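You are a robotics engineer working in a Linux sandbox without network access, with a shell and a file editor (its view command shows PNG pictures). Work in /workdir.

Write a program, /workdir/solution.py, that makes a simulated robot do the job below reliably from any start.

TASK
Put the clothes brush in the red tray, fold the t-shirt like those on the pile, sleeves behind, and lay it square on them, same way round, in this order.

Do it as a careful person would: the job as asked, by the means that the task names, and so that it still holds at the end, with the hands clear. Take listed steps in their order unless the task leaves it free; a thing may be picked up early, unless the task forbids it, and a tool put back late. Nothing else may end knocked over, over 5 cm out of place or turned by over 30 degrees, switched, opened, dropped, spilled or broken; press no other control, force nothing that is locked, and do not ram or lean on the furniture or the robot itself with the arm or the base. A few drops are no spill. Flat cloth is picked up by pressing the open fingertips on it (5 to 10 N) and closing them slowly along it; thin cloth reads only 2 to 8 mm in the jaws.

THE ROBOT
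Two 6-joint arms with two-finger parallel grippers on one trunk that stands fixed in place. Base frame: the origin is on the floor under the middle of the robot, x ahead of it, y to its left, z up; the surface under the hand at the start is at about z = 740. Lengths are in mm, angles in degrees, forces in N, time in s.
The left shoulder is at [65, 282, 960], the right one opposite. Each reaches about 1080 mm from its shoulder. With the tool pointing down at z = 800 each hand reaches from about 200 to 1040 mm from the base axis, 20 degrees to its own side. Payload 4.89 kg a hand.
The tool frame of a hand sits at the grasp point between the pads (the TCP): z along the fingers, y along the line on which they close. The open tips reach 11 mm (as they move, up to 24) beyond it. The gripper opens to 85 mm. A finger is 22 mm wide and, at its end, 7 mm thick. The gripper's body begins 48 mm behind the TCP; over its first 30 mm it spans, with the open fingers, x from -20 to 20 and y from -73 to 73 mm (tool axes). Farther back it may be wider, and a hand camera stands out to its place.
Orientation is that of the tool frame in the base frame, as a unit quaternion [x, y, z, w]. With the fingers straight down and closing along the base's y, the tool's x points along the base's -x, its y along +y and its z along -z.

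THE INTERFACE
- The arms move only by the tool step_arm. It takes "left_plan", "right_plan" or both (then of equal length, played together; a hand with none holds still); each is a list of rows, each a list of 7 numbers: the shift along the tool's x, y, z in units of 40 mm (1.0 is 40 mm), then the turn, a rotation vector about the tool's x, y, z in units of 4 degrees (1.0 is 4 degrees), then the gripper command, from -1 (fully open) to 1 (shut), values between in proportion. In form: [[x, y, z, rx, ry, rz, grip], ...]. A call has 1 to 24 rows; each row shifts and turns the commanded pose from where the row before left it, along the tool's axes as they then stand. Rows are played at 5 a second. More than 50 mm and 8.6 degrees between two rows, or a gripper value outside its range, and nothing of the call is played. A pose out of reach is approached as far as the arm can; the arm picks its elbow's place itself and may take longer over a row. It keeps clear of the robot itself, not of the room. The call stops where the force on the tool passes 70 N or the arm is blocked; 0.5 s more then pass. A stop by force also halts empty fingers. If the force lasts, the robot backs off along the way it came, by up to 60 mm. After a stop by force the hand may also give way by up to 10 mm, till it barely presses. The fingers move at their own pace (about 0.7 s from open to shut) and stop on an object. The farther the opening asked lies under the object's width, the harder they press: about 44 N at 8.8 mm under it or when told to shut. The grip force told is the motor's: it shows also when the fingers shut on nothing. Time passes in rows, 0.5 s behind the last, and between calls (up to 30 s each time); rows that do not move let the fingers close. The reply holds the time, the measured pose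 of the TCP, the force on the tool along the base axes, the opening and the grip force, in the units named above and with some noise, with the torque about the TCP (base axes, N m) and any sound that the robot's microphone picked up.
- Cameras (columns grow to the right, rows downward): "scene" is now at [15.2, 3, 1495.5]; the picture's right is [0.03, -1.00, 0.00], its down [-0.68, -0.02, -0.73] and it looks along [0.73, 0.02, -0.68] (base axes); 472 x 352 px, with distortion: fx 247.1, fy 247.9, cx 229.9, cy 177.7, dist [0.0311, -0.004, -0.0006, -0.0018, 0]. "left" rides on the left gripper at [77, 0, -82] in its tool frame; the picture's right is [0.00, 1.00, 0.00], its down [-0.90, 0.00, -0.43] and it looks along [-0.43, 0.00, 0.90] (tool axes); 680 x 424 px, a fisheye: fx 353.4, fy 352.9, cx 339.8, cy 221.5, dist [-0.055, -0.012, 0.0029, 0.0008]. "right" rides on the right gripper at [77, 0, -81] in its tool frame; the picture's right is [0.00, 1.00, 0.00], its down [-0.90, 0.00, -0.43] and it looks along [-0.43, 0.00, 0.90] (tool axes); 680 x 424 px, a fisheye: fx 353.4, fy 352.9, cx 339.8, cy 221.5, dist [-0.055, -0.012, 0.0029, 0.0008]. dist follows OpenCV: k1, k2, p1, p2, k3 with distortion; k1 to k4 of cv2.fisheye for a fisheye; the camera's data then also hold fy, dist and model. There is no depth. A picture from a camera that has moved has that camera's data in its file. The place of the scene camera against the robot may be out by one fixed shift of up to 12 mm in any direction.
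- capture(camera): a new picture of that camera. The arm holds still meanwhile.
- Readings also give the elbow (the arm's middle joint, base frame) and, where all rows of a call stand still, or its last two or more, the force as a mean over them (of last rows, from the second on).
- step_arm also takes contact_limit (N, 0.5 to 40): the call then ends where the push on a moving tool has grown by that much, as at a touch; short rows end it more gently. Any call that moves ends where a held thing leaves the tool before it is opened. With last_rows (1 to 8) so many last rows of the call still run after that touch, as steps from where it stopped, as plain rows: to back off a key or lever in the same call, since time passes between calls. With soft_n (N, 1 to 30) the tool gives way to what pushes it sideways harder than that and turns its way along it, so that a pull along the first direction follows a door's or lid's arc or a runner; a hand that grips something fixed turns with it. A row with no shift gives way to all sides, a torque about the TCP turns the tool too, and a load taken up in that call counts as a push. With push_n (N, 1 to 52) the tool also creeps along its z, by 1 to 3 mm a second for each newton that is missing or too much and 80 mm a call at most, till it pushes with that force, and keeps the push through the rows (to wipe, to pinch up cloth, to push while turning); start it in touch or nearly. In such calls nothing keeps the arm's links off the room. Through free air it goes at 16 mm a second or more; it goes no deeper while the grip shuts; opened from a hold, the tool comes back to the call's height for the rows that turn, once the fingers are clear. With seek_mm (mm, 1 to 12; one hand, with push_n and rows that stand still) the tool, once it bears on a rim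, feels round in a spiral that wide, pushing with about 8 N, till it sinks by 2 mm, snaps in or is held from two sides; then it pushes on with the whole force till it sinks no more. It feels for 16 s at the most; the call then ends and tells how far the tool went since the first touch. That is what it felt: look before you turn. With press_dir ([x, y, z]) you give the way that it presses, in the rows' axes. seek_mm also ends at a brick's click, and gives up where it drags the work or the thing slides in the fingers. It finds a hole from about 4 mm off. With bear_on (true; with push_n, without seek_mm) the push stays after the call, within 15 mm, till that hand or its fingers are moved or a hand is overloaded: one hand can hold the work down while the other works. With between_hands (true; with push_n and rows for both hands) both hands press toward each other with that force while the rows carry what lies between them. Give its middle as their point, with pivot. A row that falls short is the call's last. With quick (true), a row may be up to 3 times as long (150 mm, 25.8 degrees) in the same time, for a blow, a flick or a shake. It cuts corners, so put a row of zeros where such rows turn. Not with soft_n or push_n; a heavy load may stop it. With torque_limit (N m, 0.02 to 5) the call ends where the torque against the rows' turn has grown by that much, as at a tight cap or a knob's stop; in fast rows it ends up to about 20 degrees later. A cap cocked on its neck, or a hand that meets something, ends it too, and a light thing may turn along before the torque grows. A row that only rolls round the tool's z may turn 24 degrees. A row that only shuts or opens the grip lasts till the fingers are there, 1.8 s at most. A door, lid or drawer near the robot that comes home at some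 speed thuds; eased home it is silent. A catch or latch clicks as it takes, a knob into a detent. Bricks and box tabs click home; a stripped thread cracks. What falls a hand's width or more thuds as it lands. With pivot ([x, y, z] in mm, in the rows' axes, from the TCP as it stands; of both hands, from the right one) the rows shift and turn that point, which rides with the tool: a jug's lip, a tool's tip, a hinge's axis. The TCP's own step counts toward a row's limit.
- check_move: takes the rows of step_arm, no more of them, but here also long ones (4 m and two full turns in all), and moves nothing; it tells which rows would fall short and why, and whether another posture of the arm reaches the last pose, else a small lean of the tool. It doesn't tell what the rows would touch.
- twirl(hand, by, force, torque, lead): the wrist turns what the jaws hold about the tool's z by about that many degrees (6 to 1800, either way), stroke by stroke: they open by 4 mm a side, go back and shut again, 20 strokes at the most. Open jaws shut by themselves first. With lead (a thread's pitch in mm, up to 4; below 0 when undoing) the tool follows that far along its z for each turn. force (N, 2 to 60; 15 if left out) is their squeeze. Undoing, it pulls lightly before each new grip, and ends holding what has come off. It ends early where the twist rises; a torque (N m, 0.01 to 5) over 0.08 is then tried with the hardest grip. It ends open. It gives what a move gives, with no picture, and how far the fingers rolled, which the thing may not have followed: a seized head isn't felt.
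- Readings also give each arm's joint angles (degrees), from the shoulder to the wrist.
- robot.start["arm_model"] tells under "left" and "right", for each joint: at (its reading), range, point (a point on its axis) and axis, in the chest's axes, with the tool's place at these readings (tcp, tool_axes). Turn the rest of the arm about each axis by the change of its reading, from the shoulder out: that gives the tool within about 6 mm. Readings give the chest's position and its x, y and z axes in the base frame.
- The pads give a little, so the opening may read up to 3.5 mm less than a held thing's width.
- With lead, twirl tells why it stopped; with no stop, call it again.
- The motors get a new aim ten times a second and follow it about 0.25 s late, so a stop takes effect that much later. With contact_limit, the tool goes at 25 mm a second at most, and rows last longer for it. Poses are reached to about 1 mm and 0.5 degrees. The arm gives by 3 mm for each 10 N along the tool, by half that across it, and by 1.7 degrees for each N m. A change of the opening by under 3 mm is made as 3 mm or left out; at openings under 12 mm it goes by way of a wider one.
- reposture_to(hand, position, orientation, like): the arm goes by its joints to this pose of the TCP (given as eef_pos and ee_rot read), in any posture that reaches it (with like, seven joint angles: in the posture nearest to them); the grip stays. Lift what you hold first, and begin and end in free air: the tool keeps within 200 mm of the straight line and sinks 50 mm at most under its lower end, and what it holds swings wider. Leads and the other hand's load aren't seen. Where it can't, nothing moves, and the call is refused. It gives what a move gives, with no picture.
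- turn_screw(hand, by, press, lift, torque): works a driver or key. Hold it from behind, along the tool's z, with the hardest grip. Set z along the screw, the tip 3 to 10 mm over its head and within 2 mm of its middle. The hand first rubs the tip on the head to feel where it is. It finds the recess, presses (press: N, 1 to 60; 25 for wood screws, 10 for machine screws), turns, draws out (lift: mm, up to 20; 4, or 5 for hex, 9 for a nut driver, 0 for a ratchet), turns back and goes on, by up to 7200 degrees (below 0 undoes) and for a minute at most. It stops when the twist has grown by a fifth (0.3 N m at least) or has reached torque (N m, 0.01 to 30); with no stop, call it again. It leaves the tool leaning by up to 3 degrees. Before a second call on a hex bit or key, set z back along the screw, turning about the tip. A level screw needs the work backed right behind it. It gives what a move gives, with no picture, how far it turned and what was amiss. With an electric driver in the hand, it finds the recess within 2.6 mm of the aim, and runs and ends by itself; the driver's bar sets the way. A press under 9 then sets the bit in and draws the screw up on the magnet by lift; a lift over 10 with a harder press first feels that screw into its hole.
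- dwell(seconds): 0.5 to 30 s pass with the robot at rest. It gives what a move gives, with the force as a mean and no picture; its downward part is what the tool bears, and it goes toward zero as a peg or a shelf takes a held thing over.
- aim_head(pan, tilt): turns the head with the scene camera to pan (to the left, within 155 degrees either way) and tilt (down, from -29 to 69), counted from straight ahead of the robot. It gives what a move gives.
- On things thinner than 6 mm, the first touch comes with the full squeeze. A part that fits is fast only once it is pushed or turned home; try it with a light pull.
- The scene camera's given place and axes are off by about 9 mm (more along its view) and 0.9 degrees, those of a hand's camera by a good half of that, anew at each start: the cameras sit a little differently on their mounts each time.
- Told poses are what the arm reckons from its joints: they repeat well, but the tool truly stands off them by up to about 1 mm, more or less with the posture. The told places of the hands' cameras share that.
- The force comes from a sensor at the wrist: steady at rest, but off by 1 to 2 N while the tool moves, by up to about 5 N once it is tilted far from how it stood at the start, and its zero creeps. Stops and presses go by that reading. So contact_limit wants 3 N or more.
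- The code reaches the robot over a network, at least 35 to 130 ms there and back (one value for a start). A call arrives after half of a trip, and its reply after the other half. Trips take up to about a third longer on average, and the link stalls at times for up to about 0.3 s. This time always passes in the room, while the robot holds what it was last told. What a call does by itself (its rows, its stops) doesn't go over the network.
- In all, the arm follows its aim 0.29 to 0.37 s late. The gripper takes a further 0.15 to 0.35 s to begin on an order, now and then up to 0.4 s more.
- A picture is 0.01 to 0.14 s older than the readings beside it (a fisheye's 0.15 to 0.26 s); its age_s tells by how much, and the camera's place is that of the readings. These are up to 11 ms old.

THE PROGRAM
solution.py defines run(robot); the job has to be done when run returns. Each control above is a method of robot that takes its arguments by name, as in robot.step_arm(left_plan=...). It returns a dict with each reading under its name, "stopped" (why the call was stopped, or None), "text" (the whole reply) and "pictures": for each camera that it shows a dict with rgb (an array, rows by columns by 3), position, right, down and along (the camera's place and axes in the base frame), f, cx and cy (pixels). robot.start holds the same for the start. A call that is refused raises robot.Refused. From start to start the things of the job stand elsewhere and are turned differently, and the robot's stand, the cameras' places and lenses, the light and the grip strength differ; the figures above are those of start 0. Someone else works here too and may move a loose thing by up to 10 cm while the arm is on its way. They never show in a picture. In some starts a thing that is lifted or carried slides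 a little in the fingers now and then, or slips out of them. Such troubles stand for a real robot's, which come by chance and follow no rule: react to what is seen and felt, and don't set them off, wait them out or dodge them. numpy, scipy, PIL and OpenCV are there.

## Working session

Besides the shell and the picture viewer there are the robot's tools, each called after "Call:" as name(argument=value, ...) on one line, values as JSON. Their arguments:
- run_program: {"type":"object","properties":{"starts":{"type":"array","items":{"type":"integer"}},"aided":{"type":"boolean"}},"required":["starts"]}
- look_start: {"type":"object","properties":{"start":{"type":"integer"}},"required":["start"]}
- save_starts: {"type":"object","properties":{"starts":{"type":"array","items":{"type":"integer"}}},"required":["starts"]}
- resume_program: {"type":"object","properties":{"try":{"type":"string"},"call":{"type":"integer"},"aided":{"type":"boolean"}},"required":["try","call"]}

Start 0 reads:
clock: 0.0
left_eef_pos: [671.4, 309.6, 1001.8]
left_ee_rot: [0.001, 1.0, 0.0, 0.0]
left_wrist_force: [0.0, 0.0, 0.0]
left_ft_torque: [0.0, 0.0, 0.0]
left_opening: 85.2
left_finger_force: 0.0
left_joint angles: [-2.2, 18.3, 0.0, 89.5, 107.7, 90.0, -2.3]
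left_elbow: [194.0, 418.0, 1363.9]
right_eef_pos: [674.7, -311.8, 1036.2]
right_ee_rot: [0.0, 1.0, 0.0, -0.001]
right_wrist_force: [0.0, 0.0, 0.0]
right_ft_torque: [0.0, 0.0, 0.0]
right_opening: 85.2
right_finger_force: 0.1
right_joint angles: [-2.4, 17.5, 0.0, 85.3, 102.7, 90.0, -2.4]
right_elbow: [188.0, -418.0, 1365.2]
chest position: [0.0, -0.0, 960.0]
chest axes: [[1.0, -0.0004, 0.0], [0.0004, 1.0, 0.0], [0.0, 0.0, 1.0]]
head pan, tilt: [1.7, 42.7]
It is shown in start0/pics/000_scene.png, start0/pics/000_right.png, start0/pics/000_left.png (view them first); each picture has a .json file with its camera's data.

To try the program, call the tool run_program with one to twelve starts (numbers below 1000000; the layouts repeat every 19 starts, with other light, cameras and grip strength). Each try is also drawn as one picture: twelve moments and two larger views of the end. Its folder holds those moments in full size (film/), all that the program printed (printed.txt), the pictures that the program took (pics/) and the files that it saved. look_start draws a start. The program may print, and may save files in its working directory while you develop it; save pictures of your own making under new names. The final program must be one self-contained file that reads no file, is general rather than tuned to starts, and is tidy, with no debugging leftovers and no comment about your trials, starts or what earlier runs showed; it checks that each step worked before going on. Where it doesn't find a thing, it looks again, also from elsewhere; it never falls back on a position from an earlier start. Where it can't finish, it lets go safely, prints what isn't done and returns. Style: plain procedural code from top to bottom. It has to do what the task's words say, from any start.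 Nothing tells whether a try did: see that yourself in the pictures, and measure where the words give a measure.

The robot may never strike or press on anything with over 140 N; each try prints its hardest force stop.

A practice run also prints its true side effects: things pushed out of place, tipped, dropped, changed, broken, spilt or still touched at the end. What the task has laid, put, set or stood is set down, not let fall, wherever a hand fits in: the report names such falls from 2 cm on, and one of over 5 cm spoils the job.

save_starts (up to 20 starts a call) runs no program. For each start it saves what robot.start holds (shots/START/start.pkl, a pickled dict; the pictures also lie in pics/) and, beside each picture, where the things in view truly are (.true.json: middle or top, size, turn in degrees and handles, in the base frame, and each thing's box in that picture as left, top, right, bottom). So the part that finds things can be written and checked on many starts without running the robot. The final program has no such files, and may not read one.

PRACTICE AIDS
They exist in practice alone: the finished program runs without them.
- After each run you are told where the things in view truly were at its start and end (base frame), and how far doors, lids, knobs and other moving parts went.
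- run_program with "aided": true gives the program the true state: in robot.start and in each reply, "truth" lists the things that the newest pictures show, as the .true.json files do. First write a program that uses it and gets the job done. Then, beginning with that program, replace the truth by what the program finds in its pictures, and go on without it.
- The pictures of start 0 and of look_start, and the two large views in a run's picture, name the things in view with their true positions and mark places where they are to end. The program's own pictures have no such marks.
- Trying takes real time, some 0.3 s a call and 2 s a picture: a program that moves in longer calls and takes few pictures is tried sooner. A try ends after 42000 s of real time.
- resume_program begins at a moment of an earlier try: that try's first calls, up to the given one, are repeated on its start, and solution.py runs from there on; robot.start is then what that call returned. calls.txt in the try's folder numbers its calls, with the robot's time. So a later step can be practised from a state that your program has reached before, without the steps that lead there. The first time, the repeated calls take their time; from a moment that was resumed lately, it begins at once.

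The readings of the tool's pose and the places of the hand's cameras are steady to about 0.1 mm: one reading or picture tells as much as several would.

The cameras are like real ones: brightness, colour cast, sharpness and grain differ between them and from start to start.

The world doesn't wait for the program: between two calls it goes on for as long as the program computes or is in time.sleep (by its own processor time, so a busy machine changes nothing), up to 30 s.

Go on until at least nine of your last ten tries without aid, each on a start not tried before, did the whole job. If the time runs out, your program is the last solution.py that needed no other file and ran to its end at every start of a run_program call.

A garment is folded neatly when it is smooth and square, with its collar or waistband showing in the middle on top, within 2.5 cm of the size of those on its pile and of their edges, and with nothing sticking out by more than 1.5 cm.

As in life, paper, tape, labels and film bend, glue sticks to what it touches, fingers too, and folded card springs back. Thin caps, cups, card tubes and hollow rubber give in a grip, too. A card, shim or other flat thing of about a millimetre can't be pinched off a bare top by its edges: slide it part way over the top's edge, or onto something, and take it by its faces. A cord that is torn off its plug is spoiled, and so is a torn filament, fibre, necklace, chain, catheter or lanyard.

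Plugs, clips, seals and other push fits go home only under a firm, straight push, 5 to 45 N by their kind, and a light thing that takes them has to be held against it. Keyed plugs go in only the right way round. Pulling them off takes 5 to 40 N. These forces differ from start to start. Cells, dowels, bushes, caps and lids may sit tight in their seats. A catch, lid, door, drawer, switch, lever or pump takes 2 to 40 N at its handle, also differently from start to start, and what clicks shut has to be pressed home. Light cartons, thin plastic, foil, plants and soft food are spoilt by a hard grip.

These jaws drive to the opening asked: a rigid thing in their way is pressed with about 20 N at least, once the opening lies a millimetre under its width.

```bash
cd /workdir; ls -laR . | head -50; cat start0/pics/*.json; nproc; python3 -c "import cv2, numpy, scipy; print(cv2.__version__, numpy.__version__, scipy.__version__)"; pip list 2>/dev/null
```

```text
.:
total 16
drwxr-xr-x  4 agent agent 4096 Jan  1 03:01 .
drwxr-xr-x 22 root  root  4096 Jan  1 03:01 ..
drwxr-xr-x  2 agent agent 4096 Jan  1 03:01 pics
drwxr-xr-x  3 agent agent 4096 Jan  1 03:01 start0

./pics:
total 8
drwxr-xr-x 2 agent agent 4096 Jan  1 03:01 .
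drwxr-xr-x 4 agent agent 4096 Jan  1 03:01 ..

./start0:
total 12
drwxr-xr-x 3 agent agent 4096 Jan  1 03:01 .
drwxr-xr-x 4 agent agent 4096 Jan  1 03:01 ..
drwxr-xr-x 2 agent agent 4096 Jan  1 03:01 pics

./start0/pics:
total 1008
drwxr-xr-x 2 agent agent   4096 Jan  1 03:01 .
drwxr-xr-x 3 agent agent   4096 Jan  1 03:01 ..
-rw-r--r-- 1 agent agent    268 Jan  1  1970 000_left.json
-rw-r--r-- 1 agent agent 375715 Jan  1  1970 000_left.png
-rw-r--r-- 1 agent agent    271 Jan  1  1970 000_right.json
-rw-r--r-- 1 agent agent 398502 Jan  1  1970 000_right.png
-rw-r--r-- 1 agent agent    272 Jan  1  1970 000_scene.json
-rw-r--r-- 1 agent agent 233073 Jan  1  1970 000_scene.png
{"position": [594.6, 309.2, 1083.7], "right": [-0.0002, 1.0, -0.0013], "down": [0.903, 0.0007, 0.4297], "along": [0.4297, -0.0011, -0.903], "f": 353.4, "cx": 339.8, "cy": 221.5, "fy": 352.9, "dist": [-0.055, -0.012, 0.0029, 0.0008], "model": "fisheye", "age_s": 0.196}{"position": [597.6, -312.3, 1118.2], "right": [-0.0008, 1.0, -0.0013], "down": [0.9032, 0.0013, 0.4293], "along": [0.4293, -0.0008, -0.9032], "f": 353.4, "cx": 339.8, "cy": 221.5, "fy": 352.9, "dist": [-0.055, -0.012, 0.0029, 0.0008], "model": "fisheye", "age_s": 0.187}{"position": [15.2, 3.0, 1495.5], "right": [0.0291, -0.9996, 0.0], "down": [-0.6782, -0.0197, -0.7346], "along": [0.7343, 0.0214, -0.6785], "f": 247.1, "cx": 229.9, "cy": 177.7, "fy": 247.9, "dist": [0.0311, -0.004, -0.0006, -0.0018, 0], "model": "radial", "age_s": 0.031}2
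4.12.0 2.3.5 1.16.1
```

View /workdir/start0/pics/000_scene.png

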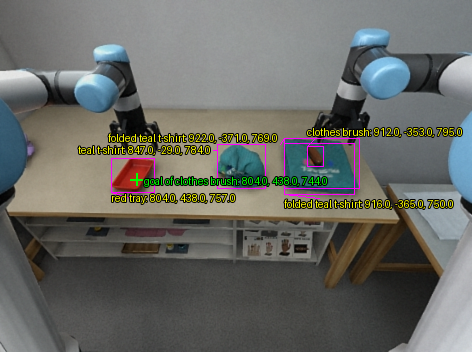

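View /workdir/start0/pics/000_left.png

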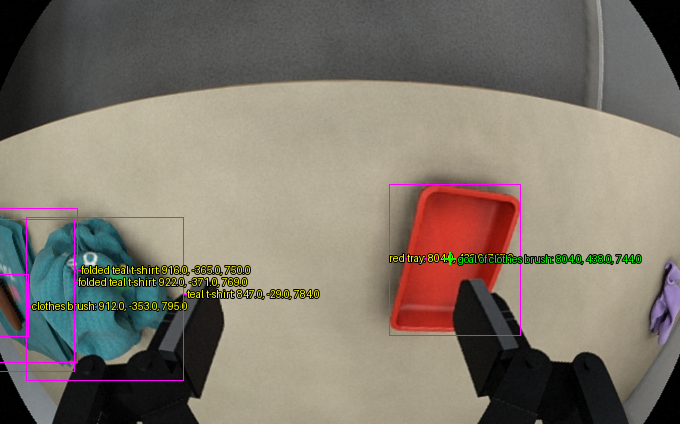

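View /workdir/start0/pics/000_right.png

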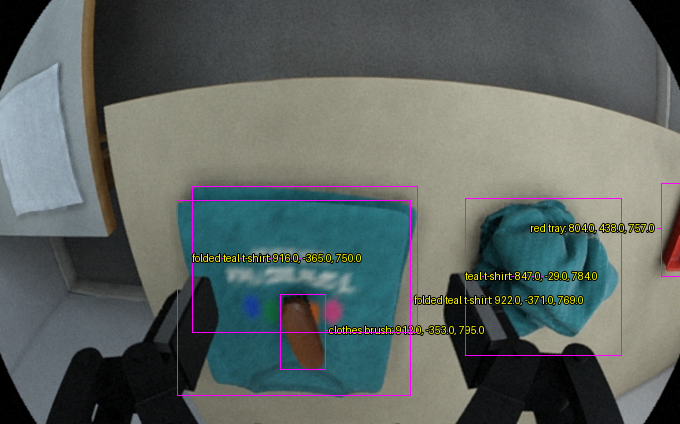

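Call:
save_starts(starts=[0,1,2,3,4,5,6,7,8,9,10,11,12,13,14,15,16,17,18,19])

```text
shots/0: start.pkl, pics/000_scene.true.json, pics/000_right.true.json, pics/000_left.true.json
shots/1: start.pkl, pics/000_scene.true.json, pics/000_right.true.json, pics/000_left.true.json
shots/2: start.pkl, pics/000_scene.true.json, pics/000_right.true.json, pics/000_left.true.json
shots/3: start.pkl, pics/000_scene.true.json, pics/000_right.true.json, pics/000_left.true.json
shots/4: start.pkl, pics/000_scene.true.json, pics/000_right.true.json, pics/000_left.true.json
shots/5: start.pkl, pics/000_scene.true.json, pics/000_right.true.json, pics/000_left.true.json
shots/6: start.pkl, pics/000_scene.true.json, pics/000_right.true.json, pics/000_left.true.json
shots/7: start.pkl, pics/000_scene.true.json, pics/000_right.true.json, pics/000_left.true.json
shots/8: start.pkl, pics/000_scene.true.json, pics/000_right.true.json, pics/000_left.true.json
shots/9: start.pkl, pics/000_scene.true.json, pics/000_right.true.json, pics/000_left.true.json
shots/10: start.pkl, pics/000_scene.true.json, pics/000_right.true.json, pics/000_left.true.json
shots/11: start.pkl, pics/000_scene.true.json, pics/000_right.true.json, pics/000_left.true.json
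shots/12: start.pkl, pics/000_scene.true.json, pics/000_right.true.json, pics/000_left.true.json
shots/13: start.pkl, pics/000_scene.true.json, pics/000_right.true.json, pics/000_left.true.json
shots/14: start.pkl, pics/000_scene.true.json, pics/000_right.true.json, pics/000_left.true.json
shots/15: start.pkl, pics/000_scene.true.json, pics/000_right.true.json, pics/000_left.true.json
shots/16: start.pkl, pics/000_scene.true.json, pics/000_right.true.json, pics/000_left.true.json
shots/17: start.pkl, pics/000_scene.true.json, pics/000_right.true.json, pics/000_left.true.json
shots/18: start.pkl, pics/000_scene.true.json, pics/000_right.true.json, pics/000_left.true.json
shots/19: start.pkl, pics/000_scene.true.json, pics/000_right.true.json, pics/000_left.true.json
```

Call:
look_start(start=1)

```text
clock: 0.0
left_eef_pos: [592.3, 163.4, 1020.1]
left_ee_rot: [0.001, 1.0, 0.0, 0.0]
left_wrist_force: [0.0, 0.0, 0.0]
left_ft_torque: [0.0, 0.0, 0.0]
left_opening: 85.2
left_finger_force: 0.0
left_joint angles: [12.6, 13.5, 0.0, 92.9, 106.5, 90.0, 12.5]
left_elbow: [156.1, 391.1, 1373.1]
right_eef_pos: [584.5, -231.2, 1083.3]
right_ee_rot: [0.0, 1.0, 0.0, 0.0]
right_wrist_force: [0.0, 0.0, 0.0]
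right_ft_torque: [0.0, 0.0, 0.0]
right_opening: 85.2
right_finger_force: 0.1
right_joint angles: [5.9, 7.2, 0.0, 91.1, 98.2, 90.0, 5.9]
right_elbow: [112.0, -408.2, 1381.9]
chest position: [-0.0, -0.0, 960.0]
chest axes: [[1.0, -0.0004, 0.0], [0.0004, 1.0, 0.0], [0.0, 0.0, 1.0]]
head pan, tilt: [3.1, 42.5]
pictures: runs/002_start1/pics/000_scene.png, runs/002_start1/pics/000_right.png, runs/002_start1/pics/000_left.png
```

```bash
cd /workdir; mkdir -p v; python3 -c "
import cv2,numpy as np
ims=[cv2.imread(f'shots/{i}/pics/000_scene.png') for i in range(20)]
print([im.shape for im in ims])
ims=[cv2.resize(im,(472,352)) for im in ims]
for i,im in enumerate(ims): cv2.putText(im,str(i),(5,20),0,0.7,(0,255,255),2)
cv2.imwrite('v/scenes.png',np.vstack([np.hstack(ims[r*4:r*4+4]) for r in range(5)]))
"
```

```text
[(352, 472, 3), (352, 472, 3), (352, 472, 3), (352, 472, 3), (352, 472, 3), (352, 472, 3), (352, 472, 3), (352, 472, 3), (352, 472, 3), (352, 472, 3), (352, 472, 3), (352, 472, 3), (352, 472, 3), (352, 472, 3), (352, 472, 3), (352, 472, 3), (352, 472, 3), (352, 472, 3), (352, 472, 3), (352, 472, 3)]
```

View /workdir/v/scenes.png

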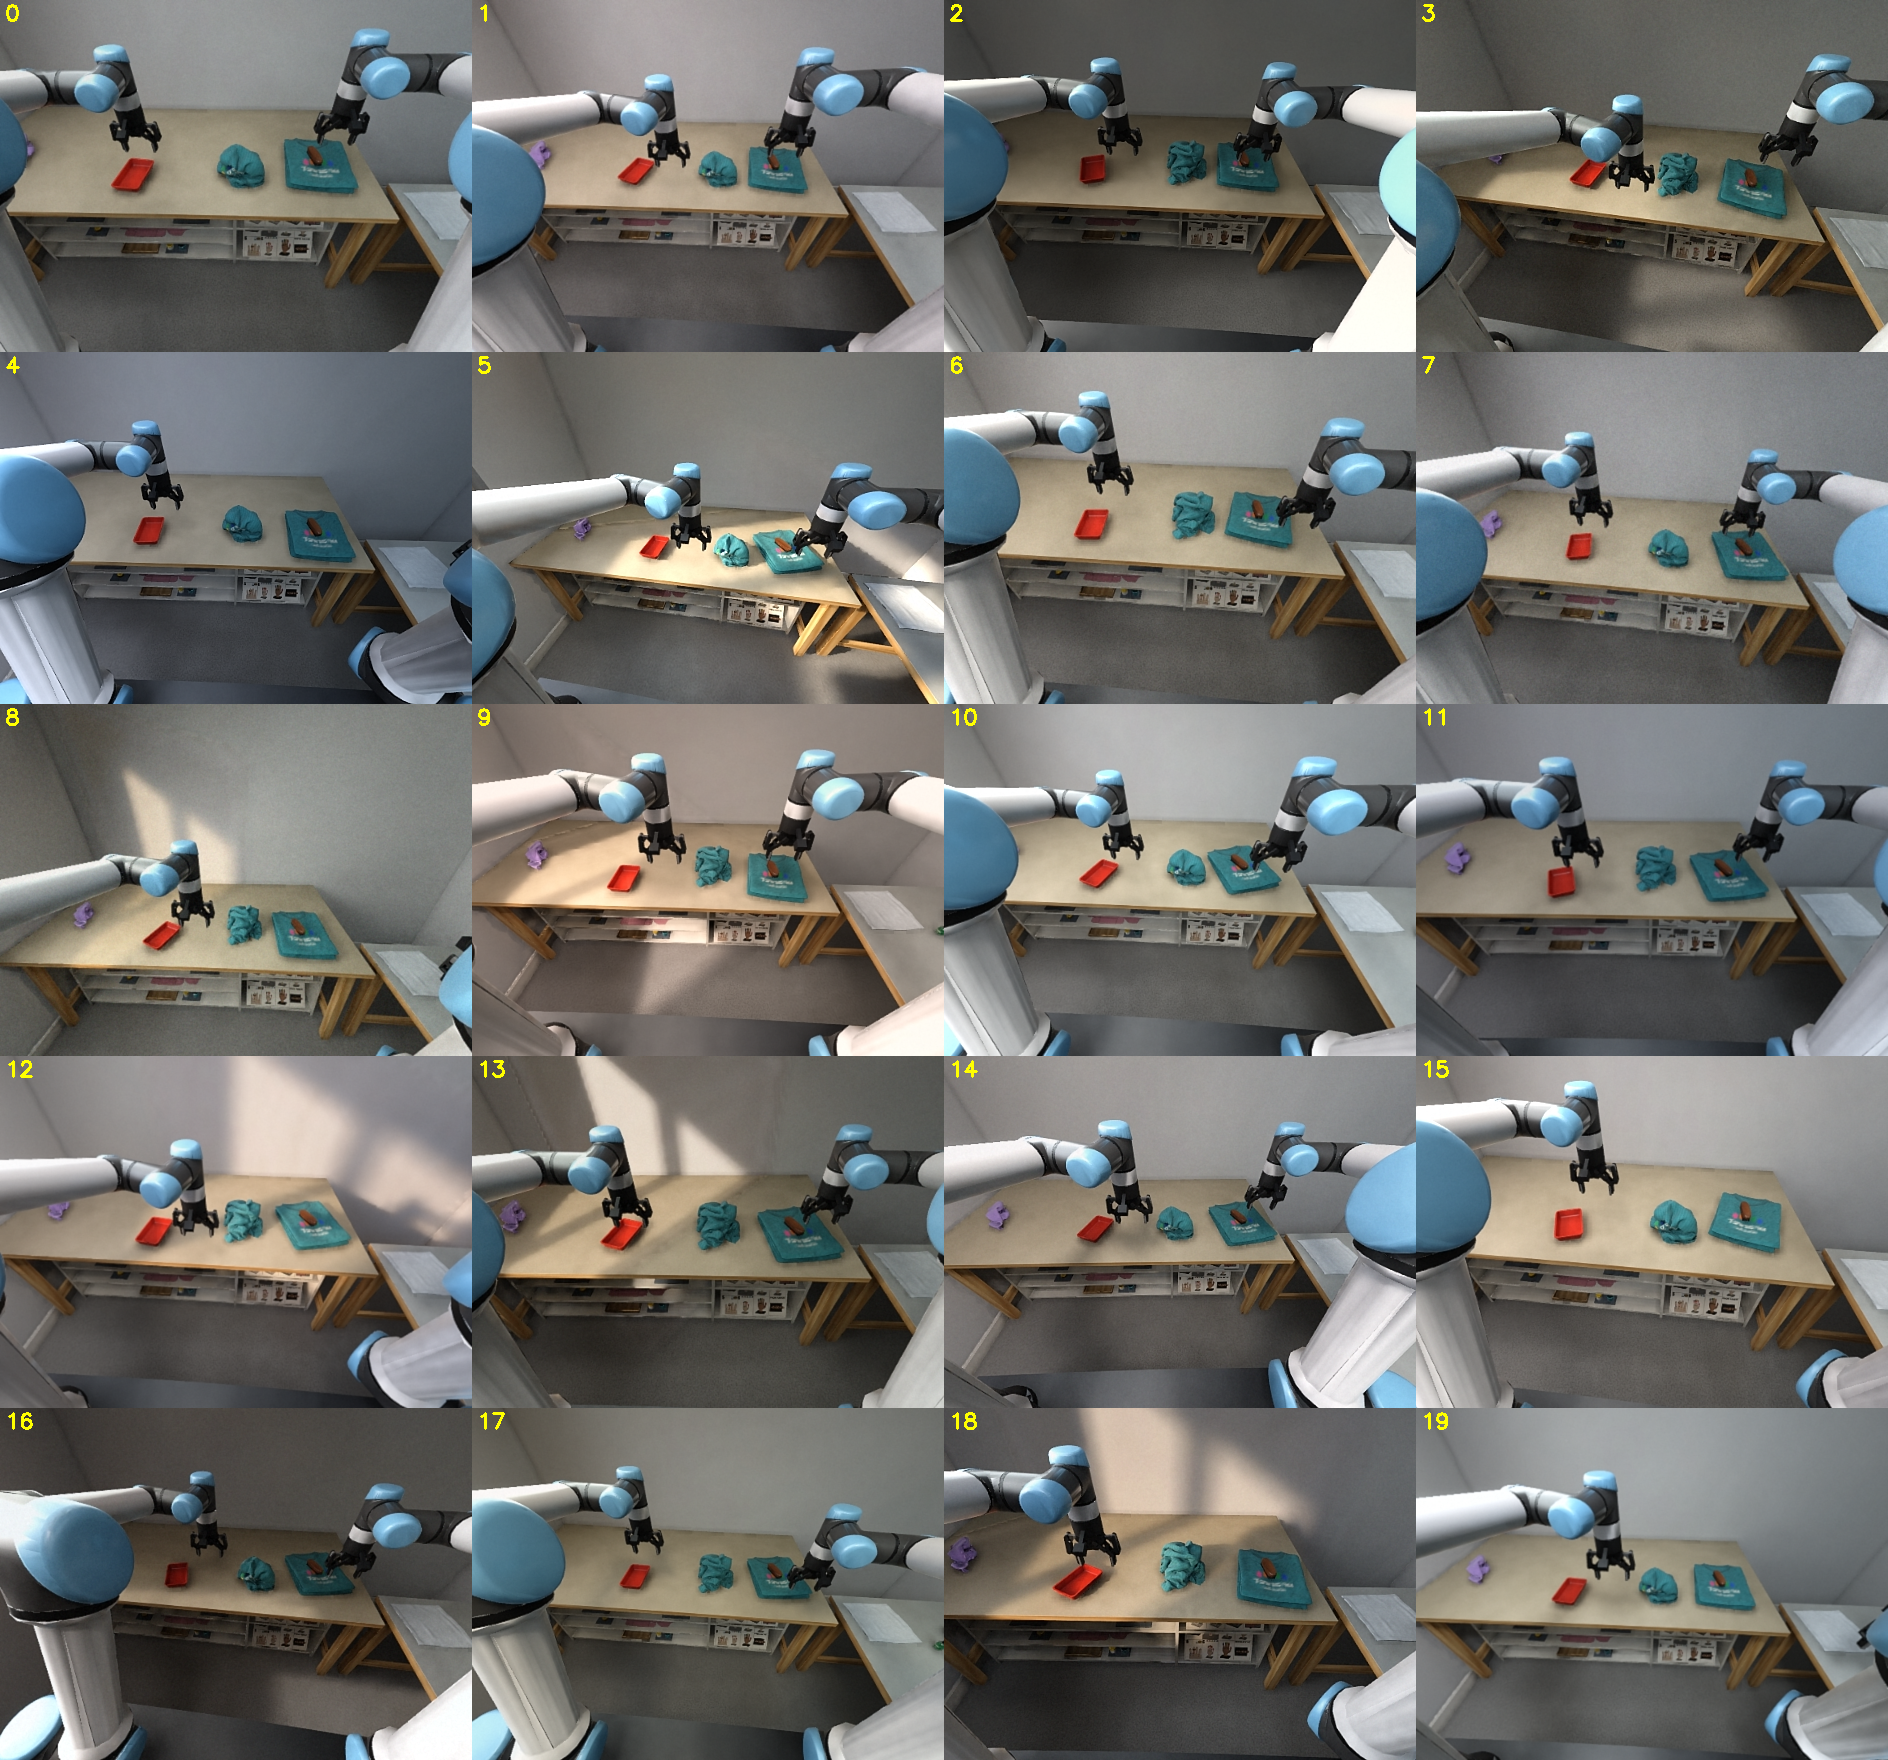

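```bash
cd /workdir; python3 -c "
import json,pickle
for i in range(20):
    d=pickle.load(open(f'shots/{i}/start.pkl','rb'))
    print('==',i,d['left_eef_pos'],d['left_ee_rot'],d['right_eef_pos'],d['right_ee_rot'],d['right_joint angles'],d['head pan, tilt'],d['chest position'], 'f',d['pictures']['scene']['f'],d['pictures']['left']['f'])
    for t in json.load(open(f'shots/{i}/pics/000_scene.true.json'))['things']:
        if t['name']=='tee caddy': continue
        if t['name']=='teal t-shirt': print('   ',t['name'],t['centre'],t['top_z'],t['own_corners'],t['lies_open'],t['neck'])
        else: print('   ',t['name'],t.get('centre'),t.get('size'),t.get('yaw'))
"
```

```text
== 0 [671.4, 309.6, 1001.8] [0.001, 1.0, 0.0, 0.0] [674.7, -311.8, 1036.2] [0.0, 1.0, 0.0, -0.001] [-2.4, 17.5, 0.0, 85.3, 102.7, 90.0, -2.4] [1.7, 42.7] [0.0, -0.0, 960.0] f 247.1 353.4
    clothes brush [912.0, -353.0, 795.0] [40.0, 120.0, 32.0] -80.0
    teal t-shirt [847.0, -29.0, 784.0] 884.0 [[855.0, -122.0, 743.0], [829.0, -18.0, 742.0], [972.0, -109.0, 752.0], [788.0, -97.0, 741.0]] 0.12 [879.0, 81.0, 744.0]
    red tray [804.0, 438.0, 757.0] [110.0, 180.0, 35.0] -97.0
    folded teal t-shirt [922.0, -371.0, 769.0] [286.0, 372.0, 20.0] -94.0
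    folded teal t-shirt [916.0, -365.0, 750.0] [286.0, 372.0, 20.0] -96.0
== 1 [592.3, 163.4, 1020.1] [0.001, 1.0, 0.0, 0.0] [584.5, -231.2, 1083.3] [0.0, 1.0, 0.0, 0.0] [5.9, 7.2, 0.0, 91.1, 98.2, 90.0, 5.9] [3.1, 42.5] [-0.0, -0.0, 960.0] f 205.1 353.4
    clothes brush [908.0, -324.0, 795.0] [40.0, 120.0, 32.0] -82.0
    teal t-shirt [847.0, -29.0, 784.0] 884.0 [[855.0, -122.0, 743.0], [829.0, -18.0, 742.0], [972.0, -109.0, 752.0], [788.0, -97.0, 741.0]] 0.12 [879.0, 81.0, 744.0]
    red tray [840.0, 417.0, 757.0] [110.0, 180.0, 35.0] -109.0
== 2 [639.1, 218.7, 1015.9] [0.0, 1.0, 0.0, 0.0] [630.8, -245.4, 1014.9] [0.001, 1.0, 0.0, 0.0] [4.0, 14.6, 0.0, 92.4, 107.0, 90.0, 4.1] [3.1, 43.0] [0.1, -0.1, 960.1] f 217.0 353.4
    clothes brush [912.0, -307.0, 795.0] [40.0, 120.0, 32.0] -80.0
    teal t-shirt [893.0, -12.0, 784.0] 884.0 [[885.0, 82.0, 743.0], [911.0, -23.0, 742.0], [767.0, 68.0, 752.0], [952.0, 57.0, 741.0]] 0.12 [861.0, -121.0, 744.0]
    folded teal t-shirt [922.0, -326.0, 769.0] [286.0, 372.0, 20.0] -94.0
    folded teal t-shirt [916.0, -320.0, 750.0] [286.0, 372.0, 20.0] -97.0
    red tray [822.0, 452.0, 757.0] [110.0, 180.0, 35.0] -73.0
== 3 [543.0, 141.5, 992.2] [-0.001, 1.0, 0.0, 0.0] [652.3, -322.4, 1072.4] [0.0, 1.0, 0.0, 0.0] [-3.5, 13.3, 0.0, 85.4, 98.7, 90.0, -3.5] [8.8, 40.5] [-0.1, 0.1, 960.1] f 217.4 353.4
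    clothes brush [892.0, -370.0, 795.0] [40.0, 120.0, 32.0] -89.0
    teal t-shirt [893.0, -12.0, 784.0] 884.0 [[885.0, 82.0, 743.0], [911.0, -23.0, 742.0], [767.0, 68.0, 752.0], [952.0, 57.0, 741.0]] 0.12 [861.0, -121.0, 744.0]
    folded teal t-shirt [899.0, -389.0, 769.0] [286.0, 372.0, 20.0] -102.0
    folded teal t-shirt [894.0, -382.0, 750.0] [286.0, 372.0, 20.0] -105.0
== 4 [675.7, 285.8, 1012.4] [0.0, 1.0, 0.0, 0.0] [401.1, -632.3, 1037.5] [0.0, 1.0, 0.0, 0.0] [-51.4, -13.9, 0.0, 117.6, 103.7, 90.0, -51.4] [2.5, 42.2] [0.0, 0.1, 960.2] f 210.5 353.4
    clothes brush [821.0, -383.0, 795.0] [40.0, 120.0, 32.0] -78.0
    teal t-shirt [847.0, -28.0, 784.0] 884.0 [[855.0, -122.0, 743.0], [829.0, -18.0, 742.0], [973.0, -109.0, 752.0], [788.0, -97.0, 741.0]] 0.12 [879.0, 81.0, 744.0]
    red tray [802.0, 452.0, 757.0] [110.0, 180.0, 35.0] -86.0
    face cloth [638.0, -802.0, 743.0] None None
    brush cap [520.0, -960.0, 779.0] [17.0, 17.0, 65.0] -180.0
    brush cap [465.0, -990.0, 779.0] [17.0, 17.0, 65.0] -180.0
    settled polish bottle [520.0, -960.0, 765.0] [31.0, 31.0, 49.0] 180.0
== 5 [541.6, 143.9, 1051.9] [0.001, 1.0, 0.0, 0.0] [555.9, -285.1, 1059.2] [0.001, 1.0, 0.0, 0.0] [0.1, 1.8, 0.0, 100.5, 102.3, 90.0, 0.2] [8.8, 35.6] [-0.1, 0.0, 960.0] f 179.0 353.4
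    clothes brush [922.0, -325.0, 795.0] [40.0, 120.0, 32.0] -57.0
    teal t-shirt [847.0, -29.0, 784.0] 884.0 [[855.0, -122.0, 743.0], [829.0, -18.0, 742.0], [972.0, -109.0, 752.0], [788.0, -97.0, 741.0]] 0.12 [879.0, 81.0, 744.0]
== 6 [682.6, 268.2, 1028.4] [0.0, 1.0, 0.0, -0.001] [582.3, -332.5, 1008.0] [0.0, 1.0, 0.0, 0.0] [-5.2, 5.9, 0.0, 103.9, 109.8, 90.0, -5.2] [4.0, 43.1] [0.2, 0.0, 960.2] f 235.7 353.4
    clothes brush [927.0, -321.0, 795.0] [40.0, 120.0, 32.0] -88.0
    teal t-shirt [893.0, -12.0, 784.0] 884.0 [[885.0, 82.0, 743.0], [911.0, -22.0, 742.0], [767.0, 69.0, 752.0], [952.0, 57.0, 741.0]] 0.12 [861.0, -121.0, 744.0]
    red tray [797.0, 445.0, 757.0] [110.0, 180.0, 35.0] -85.0
    folded teal t-shirt [934.0, -341.0, 769.0] [286.0, 372.0, 20.0] -102.0
    folded teal t-shirt [929.0, -334.0, 750.0] [286.0, 372.0, 20.0] -105.0
== 7 [618.4, 264.5, 1070.3] [0.001, 1.0, 0.001, -0.001] [683.4, -267.4, 1028.6] [0.001, 1.0, 0.0, 0.001] [1.7, 20.1, 0.0, 83.0, 103.2, 90.0, 1.8] [6.0, 35.7] [0.1, -0.0, 960.1] f 214.4 353.4
    clothes brush [889.0, -403.0, 795.0] [40.0, 120.0, 32.0] -70.0
    teal t-shirt [847.0, -29.0, 784.0] 884.0 [[855.0, -122.0, 743.0], [829.0, -18.0, 742.0], [972.0, -109.0, 752.0], [788.0, -97.0, 741.0]] 0.12 [879.0, 81.0, 744.0]
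    folded teal t-shirt [902.0, -419.0, 769.0] [286.0, 372.0, 20.0] -83.0
    folded teal t-shirt [895.0, -414.0, 750.0] [286.0, 372.0, 20.0] -86.0
    red tray [831.0, 446.0, 757.0] [110.0, 180.0, 35.0] -75.0
== 8 [534.8, 167.7, 1074.5] [0.0, 1.0, 0.0, 0.0] [401.7, -627.9, 1008.4] [0.0, 1.0, -0.001, 0.001] [-50.9, -13.0, 0.0, 121.4, 108.5, 90.0, -50.9] [3.5, 28.5] [0.1, 0.1, 960.0] f 185.7 353.4
    clothes brush [851.0, -322.0, 795.0] [40.0, 120.0, 32.0] -75.0
    teal t-shirt [893.0, -12.0, 784.0] 884.0 [[885.0, 82.0, 743.0], [911.0, -22.0, 742.0], [767.0, 69.0, 752.0], [952.0, 57.0, 741.0]] 0.12 [861.0, -121.0, 744.0]
    face cloth [638.0, -802.0, 743.0] None None
    brush cap [520.0, -960.0, 779.0] [17.0, 17.0, 65.0] -180.0
    brush cap [465.0, -990.0, 779.0] [17.0, 17.0, 65.0] -180.0
    settled polish bottle [520.0, -960.0, 765.0] [31.0, 31.0, 49.0] 180.0
    settled polish bottle [465.0, -990.0, 765.0] [31.0, 31.0, 49.0] 180.0
== 9 [539.1, 153.3, 1080.4] [0.0, 1.0, 0.0, 0.0] [566.3, -243.2, 1083.7] [0.001, 1.0, 0.0, 0.0] [4.8, 4.3, 0.0, 94.2, 98.5, 90.0, 4.9] [2.4, 43.8] [0.1, -0.1, 959.9] f 201.1 353.4
    clothes brush [847.0, -338.0, 795.0] [40.0, 120.0, 32.0] -83.0
    teal t-shirt [893.0, -12.0, 784.0] 884.0 [[885.0, 82.0, 743.0], [911.0, -23.0, 742.0], [767.0, 68.0, 752.0], [952.0, 57.0, 741.0]] 0.12 [861.0, -121.0, 744.0]
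    folded teal t-shirt [856.0, -357.0, 769.0] [286.0, 372.0, 20.0] -97.0
== 10 [649.7, 220.8, 995.0] [0.001, 1.0, 0.0, 0.0] [527.4, -282.9, 1060.5] [0.0, 1.0, 0.0, 0.0] [0.4, -1.9, 0.0, 104.1, 102.1, 90.0, 0.4] [2.3, 43.8] [-0.1, 0.0, 960.0] f 202.1 353.4
    clothes brush [892.0, -305.0, 795.0] [40.0, 120.0, 32.0] -58.0
    teal t-shirt [847.0, -29.0, 784.0] 884.0 [[855.0, -122.0, 743.0], [829.0, -18.0, 742.0], [972.0, -109.0, 752.0], [788.0, -97.0, 741.0]] 0.12 [879.0, 81.0, 744.0]
    red tray [798.0, 432.0, 757.0] [110.0, 180.0, 35.0] -112.0
== 11 [574.3, 228.9, 1043.3] [0.0, 1.0, 0.0, 0.001] [640.8, -342.3, 1021.1] [0.0, 1.0, 0.0, -0.001] [-5.5, 12.9, 0.0, 93.5, 106.4, 90.0, -5.6] [1.1, 43.6] [0.0, 0.1, 959.9] f 220.6 353.4
    clothes brush [868.0, -351.0, 795.0] [40.0, 120.0, 32.0] -65.0
    teal t-shirt [893.0, -12.0, 784.0] 884.0 [[885.0, 82.0, 743.0], [911.0, -23.0, 742.0], [767.0, 68.0, 752.0], [952.0, 57.0, 741.0]] 0.12 [861.0, -121.0, 744.0]
    folded teal t-shirt [883.0, -366.0, 769.0] [286.0, 372.0, 20.0] -79.0
    folded teal t-shirt [876.0, -362.0, 750.0] [286.0, 372.0, 20.0] -82.0
    red tray [790.0, 432.0, 757.0] [110.0, 180.0, 35.0] -71.0
== 12 [541.9, 140.8, 996.8] [0.002, 1.0, 0.0, -0.001] [381.7, -633.4, 996.4] [0.001, 1.0, 0.0, 0.002] [-53.9, -14.6, 0.0, 124.4, 109.9, 89.9, -53.9] [3.5, 43.0] [0.1, -0.1, 959.9] f 211.8 353.4
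    clothes brush [909.0, -356.0, 795.0] [40.0, 120.0, 32.0] -61.0
    teal t-shirt [893.0, -12.0, 784.0] 884.0 [[885.0, 82.0, 743.0], [911.0, -23.0, 742.0], [767.0, 68.0, 752.0], [952.0, 57.0, 741.0]] 0.12 [861.0, -121.0, 744.0]
    face cloth [638.0, -803.0, 743.0] None None
    brush cap [520.0, -960.0, 779.0] [17.0, 17.0, 65.0] 180.0
    brush cap [465.0, -990.0, 779.0] [17.0, 17.0, 65.0] 180.0
    settled polish bottle [520.0, -960.0, 765.0] [31.0, 31.0, 49.0] 180.0
    settled polish bottle [465.0, -990.0, 765.0] [31.0, 31.0, 49.0] 180.0
    red tray [786.0, 422.0, 757.0] [110.0, 180.0, 35.0] -99.0
== 13 [606.7, 273.7, 1007.7] [0.0, 1.0, 0.0, 0.0] [655.7, -357.2, 986.8] [0.0, 1.0, 0.0, 0.0] [-6.9, 16.0, 0.0, 94.8, 110.8, 90.0, -6.9] [2.8, 42.3] [-0.3, -0.2, 960.0] f 237.4 353.4
    clothes brush [856.0, -364.0, 795.0] [40.0, 120.0, 32.0] -66.0
    teal t-shirt [893.0, -12.0, 784.0] 884.0 [[885.0, 82.0, 743.0], [911.0, -22.0, 742.0], [767.0, 69.0, 752.0], [952.0, 57.0, 741.0]] 0.12 [861.0, -121.0, 744.0]
    folded teal t-shirt [870.0, -379.0, 769.0] [286.0, 372.0, 20.0] -80.0
    folded teal t-shirt [863.0, -375.0, 750.0] [286.0, 372.0, 20.0] -83.0
    red tray [831.0, 427.0, 757.0] [110.0, 180.0, 35.0] -107.0
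== 14 [544.4, 134.5, 1059.7] [0.0, 1.0, -0.001, 0.001] [660.8, -368.6, 1023.8] [0.0, 1.0, -0.001, 0.0] [-7.9, 15.0, 0.0, 90.4, 105.5, 90.1, -7.9] [-1.5, 44.0] [0.1, -0.1, 960.1] f 190.0 353.4
    clothes brush [887.0, -389.0, 795.0] [40.0, 120.0, 32.0] -64.0
    teal t-shirt [847.0, -29.0, 784.0] 884.0 [[855.0, -122.0, 743.0], [829.0, -18.0, 742.0], [972.0, -109.0, 752.0], [788.0, -97.0, 741.0]] 0.12 [879.0, 81.0, 744.0]
    folded teal t-shirt [901.0, -404.0, 769.0] [286.0, 372.0, 20.0] -77.0
    folded teal t-shirt [894.0, -399.0, 750.0] [286.0, 372.0, 20.0] -80.0
== 15 [668.0, 241.6, 1042.6] [0.0, 1.0, 0.0, 0.0] [383.6, -629.8, 1009.8] [0.0, 1.0, 0.0, 0.0] [-53.3, -15.3, 0.0, 122.9, 107.6, 90.0, -53.3] [5.6, 43.2] [-0.0, -0.1, 960.1] f 245.2 353.4
    clothes brush [945.0, -343.0, 795.0] [40.0, 120.0, 32.0] -92.0
    teal t-shirt [847.0, -29.0, 784.0] 884.0 [[855.0, -122.0, 743.0], [829.0, -18.0, 742.0], [972.0, -109.0, 752.0], [788.0, -97.0, 741.0]] 0.12 [879.0, 81.0, 744.0]
    red tray [806.0, 443.0, 757.0] [110.0, 180.0, 35.0] -71.0
    face cloth [638.0, -803.0, 743.0] None None
    brush cap [520.0, -960.0, 779.0] [17.0, 17.0, 65.0] 180.0
    brush cap [465.0, -990.0, 779.0] [17.0, 17.0, 65.0] 180.0
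    settled polish bottle [520.0, -960.0, 765.0] [31.0, 31.0, 49.0] 180.0
    settled polish bottle [465.0, -990.0, 765.0] [31.0, 31.0, 49.0] 180.0
== 16 [679.4, 186.0, 1017.0] [0.0, 1.0, 0.0, -0.001] [610.1, -326.9, 1013.1] [0.0, 1.0, 0.0, -0.001] [-4.2, 9.5, 0.0, 98.9, 108.4, 90.0, -4.3] [6.6, 43.2] [-0.1, -0.0, 960.0] f 194.0 353.4
    clothes brush [931.0, -347.0, 795.0] [40.0, 120.0, 32.0] -63.0
    teal t-shirt [847.0, -29.0, 784.0] 884.0 [[855.0, -122.0, 743.0], [829.0, -18.0, 742.0], [972.0, -109.0, 752.0], [788.0, -97.0, 741.0]] 0.12 [879.0, 81.0, 744.0]
    red tray [815.0, 425.0, 757.0] [110.0, 180.0, 35.0] -76.0
    folded teal t-shirt [946.0, -362.0, 769.0] [286.0, 372.0, 20.0] -77.0
    folded teal t-shirt [939.0, -358.0, 750.0] [286.0, 372.0, 20.0] -80.0
== 17 [684.9, 278.9, 1037.8] [0.0, 1.0, 0.0, 0.0] [576.0, -347.8, 988.3] [0.0, 1.0, 0.0, 0.0] [-6.9, 5.8, 0.0, 107.1, 112.8, 90.0, -6.9] [3.3, 43.1] [-0.2, -0.1, 959.8] f 190.0 353.4
    clothes brush [912.0, -358.0, 795.0] [40.0, 120.0, 32.0] -68.0
    teal t-shirt [893.0, -12.0, 784.0] 884.0 [[885.0, 82.0, 743.0], [911.0, -23.0, 742.0], [767.0, 68.0, 752.0], [952.0, 57.0, 741.0]] 0.12 [861.0, -121.0, 744.0]
    red tray [829.0, 437.0, 757.0] [110.0, 180.0, 35.0] -92.0
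    folded teal t-shirt [926.0, -373.0, 769.0] [286.0, 372.0, 20.0] -82.0
    folded teal t-shirt [919.0, -369.0, 750.0] [286.0, 372.0, 20.0] -84.0
== 18 [583.1, 240.7, 1027.5] [0.0, 1.0, 0.0, 0.0] [387.2, -636.3, 995.7] [-0.001, 1.0, 0.0, 0.0] [-53.4, -13.5, 0.0, 123.7, 110.3, 90.0, -53.5] [1.5, 43.2] [-0.0, -0.0, 960.1] f 244.0 353.4
    clothes brush [851.0, -396.0, 795.0] [40.0, 120.0, 32.0] -85.0
    teal t-shirt [893.0, -12.0, 784.0] 884.0 [[885.0, 82.0, 743.0], [911.0, -23.0, 742.0], [767.0, 68.0, 752.0], [952.0, 57.0, 741.0]] 0.12 [861.0, -121.0, 744.0]
    red tray [785.0, 425.0, 757.0] [110.0, 180.0, 35.0] -116.0
    face cloth [638.0, -803.0, 743.0] None None
    brush cap [520.0, -960.0, 779.0] [17.0, 17.0, 65.0] 180.0
    brush cap [465.0, -990.0, 779.0] [17.0, 17.0, 65.0] 180.0
    settled polish bottle [520.0, -960.0, 765.0] [31.0, 31.0, 49.0] 180.0
    settled polish bottle [465.0, -990.0, 765.0] [31.0, 31.0, 49.0] 180.0
== 19 [543.3, 138.0, 1076.8] [0.0, 1.0, 0.0, 0.0] [388.5, -631.1, 988.1] [-0.001, 1.0, -0.001, 0.0] [-52.7, -13.3, 0.0, 124.8, 111.6, 90.0, -52.8] [2.6, 42.0] [0.0, 0.2, 960.0] f 203.9 353.4
    clothes brush [912.0, -353.0, 795.0] [40.0, 120.0, 32.0] -80.0
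    teal t-shirt [847.0, -29.0, 784.0] 884.0 [[855.0, -122.0, 743.0], [829.0, -18.0, 742.0], [972.0, -109.0, 752.0], [788.0, -97.0, 741.0]] 0.12 [879.0, 81.0, 744.0]
    face cloth [638.0, -803.0, 743.0] None None
    brush cap [520.0, -960.0, 779.0] [17.0, 17.0, 65.0] 180.0
    brush cap [465.0, -990.0, 779.0] [17.0, 17.0, 65.0] 180.0
    settled polish bottle [520.0, -960.0, 765.0] [31.0, 31.0, 49.0] 180.0
    settled polish bottle [465.0, -990.0, 765.0] [31.0, 31.0, 49.0] 180.0
```

```bash
cd /workdir; python3 -c "
import cv2,numpy as np
ims=[cv2.imread(f'shots/{i}/pics/000_right.png') for i in [1,2,3,5,6,7,9,13,14]]
cv2.imwrite('v/a.png',np.vstack([np.hstack(ims[r*3:r*3+3]) for r in range(3)]))
"
```

```text
(no output)
```

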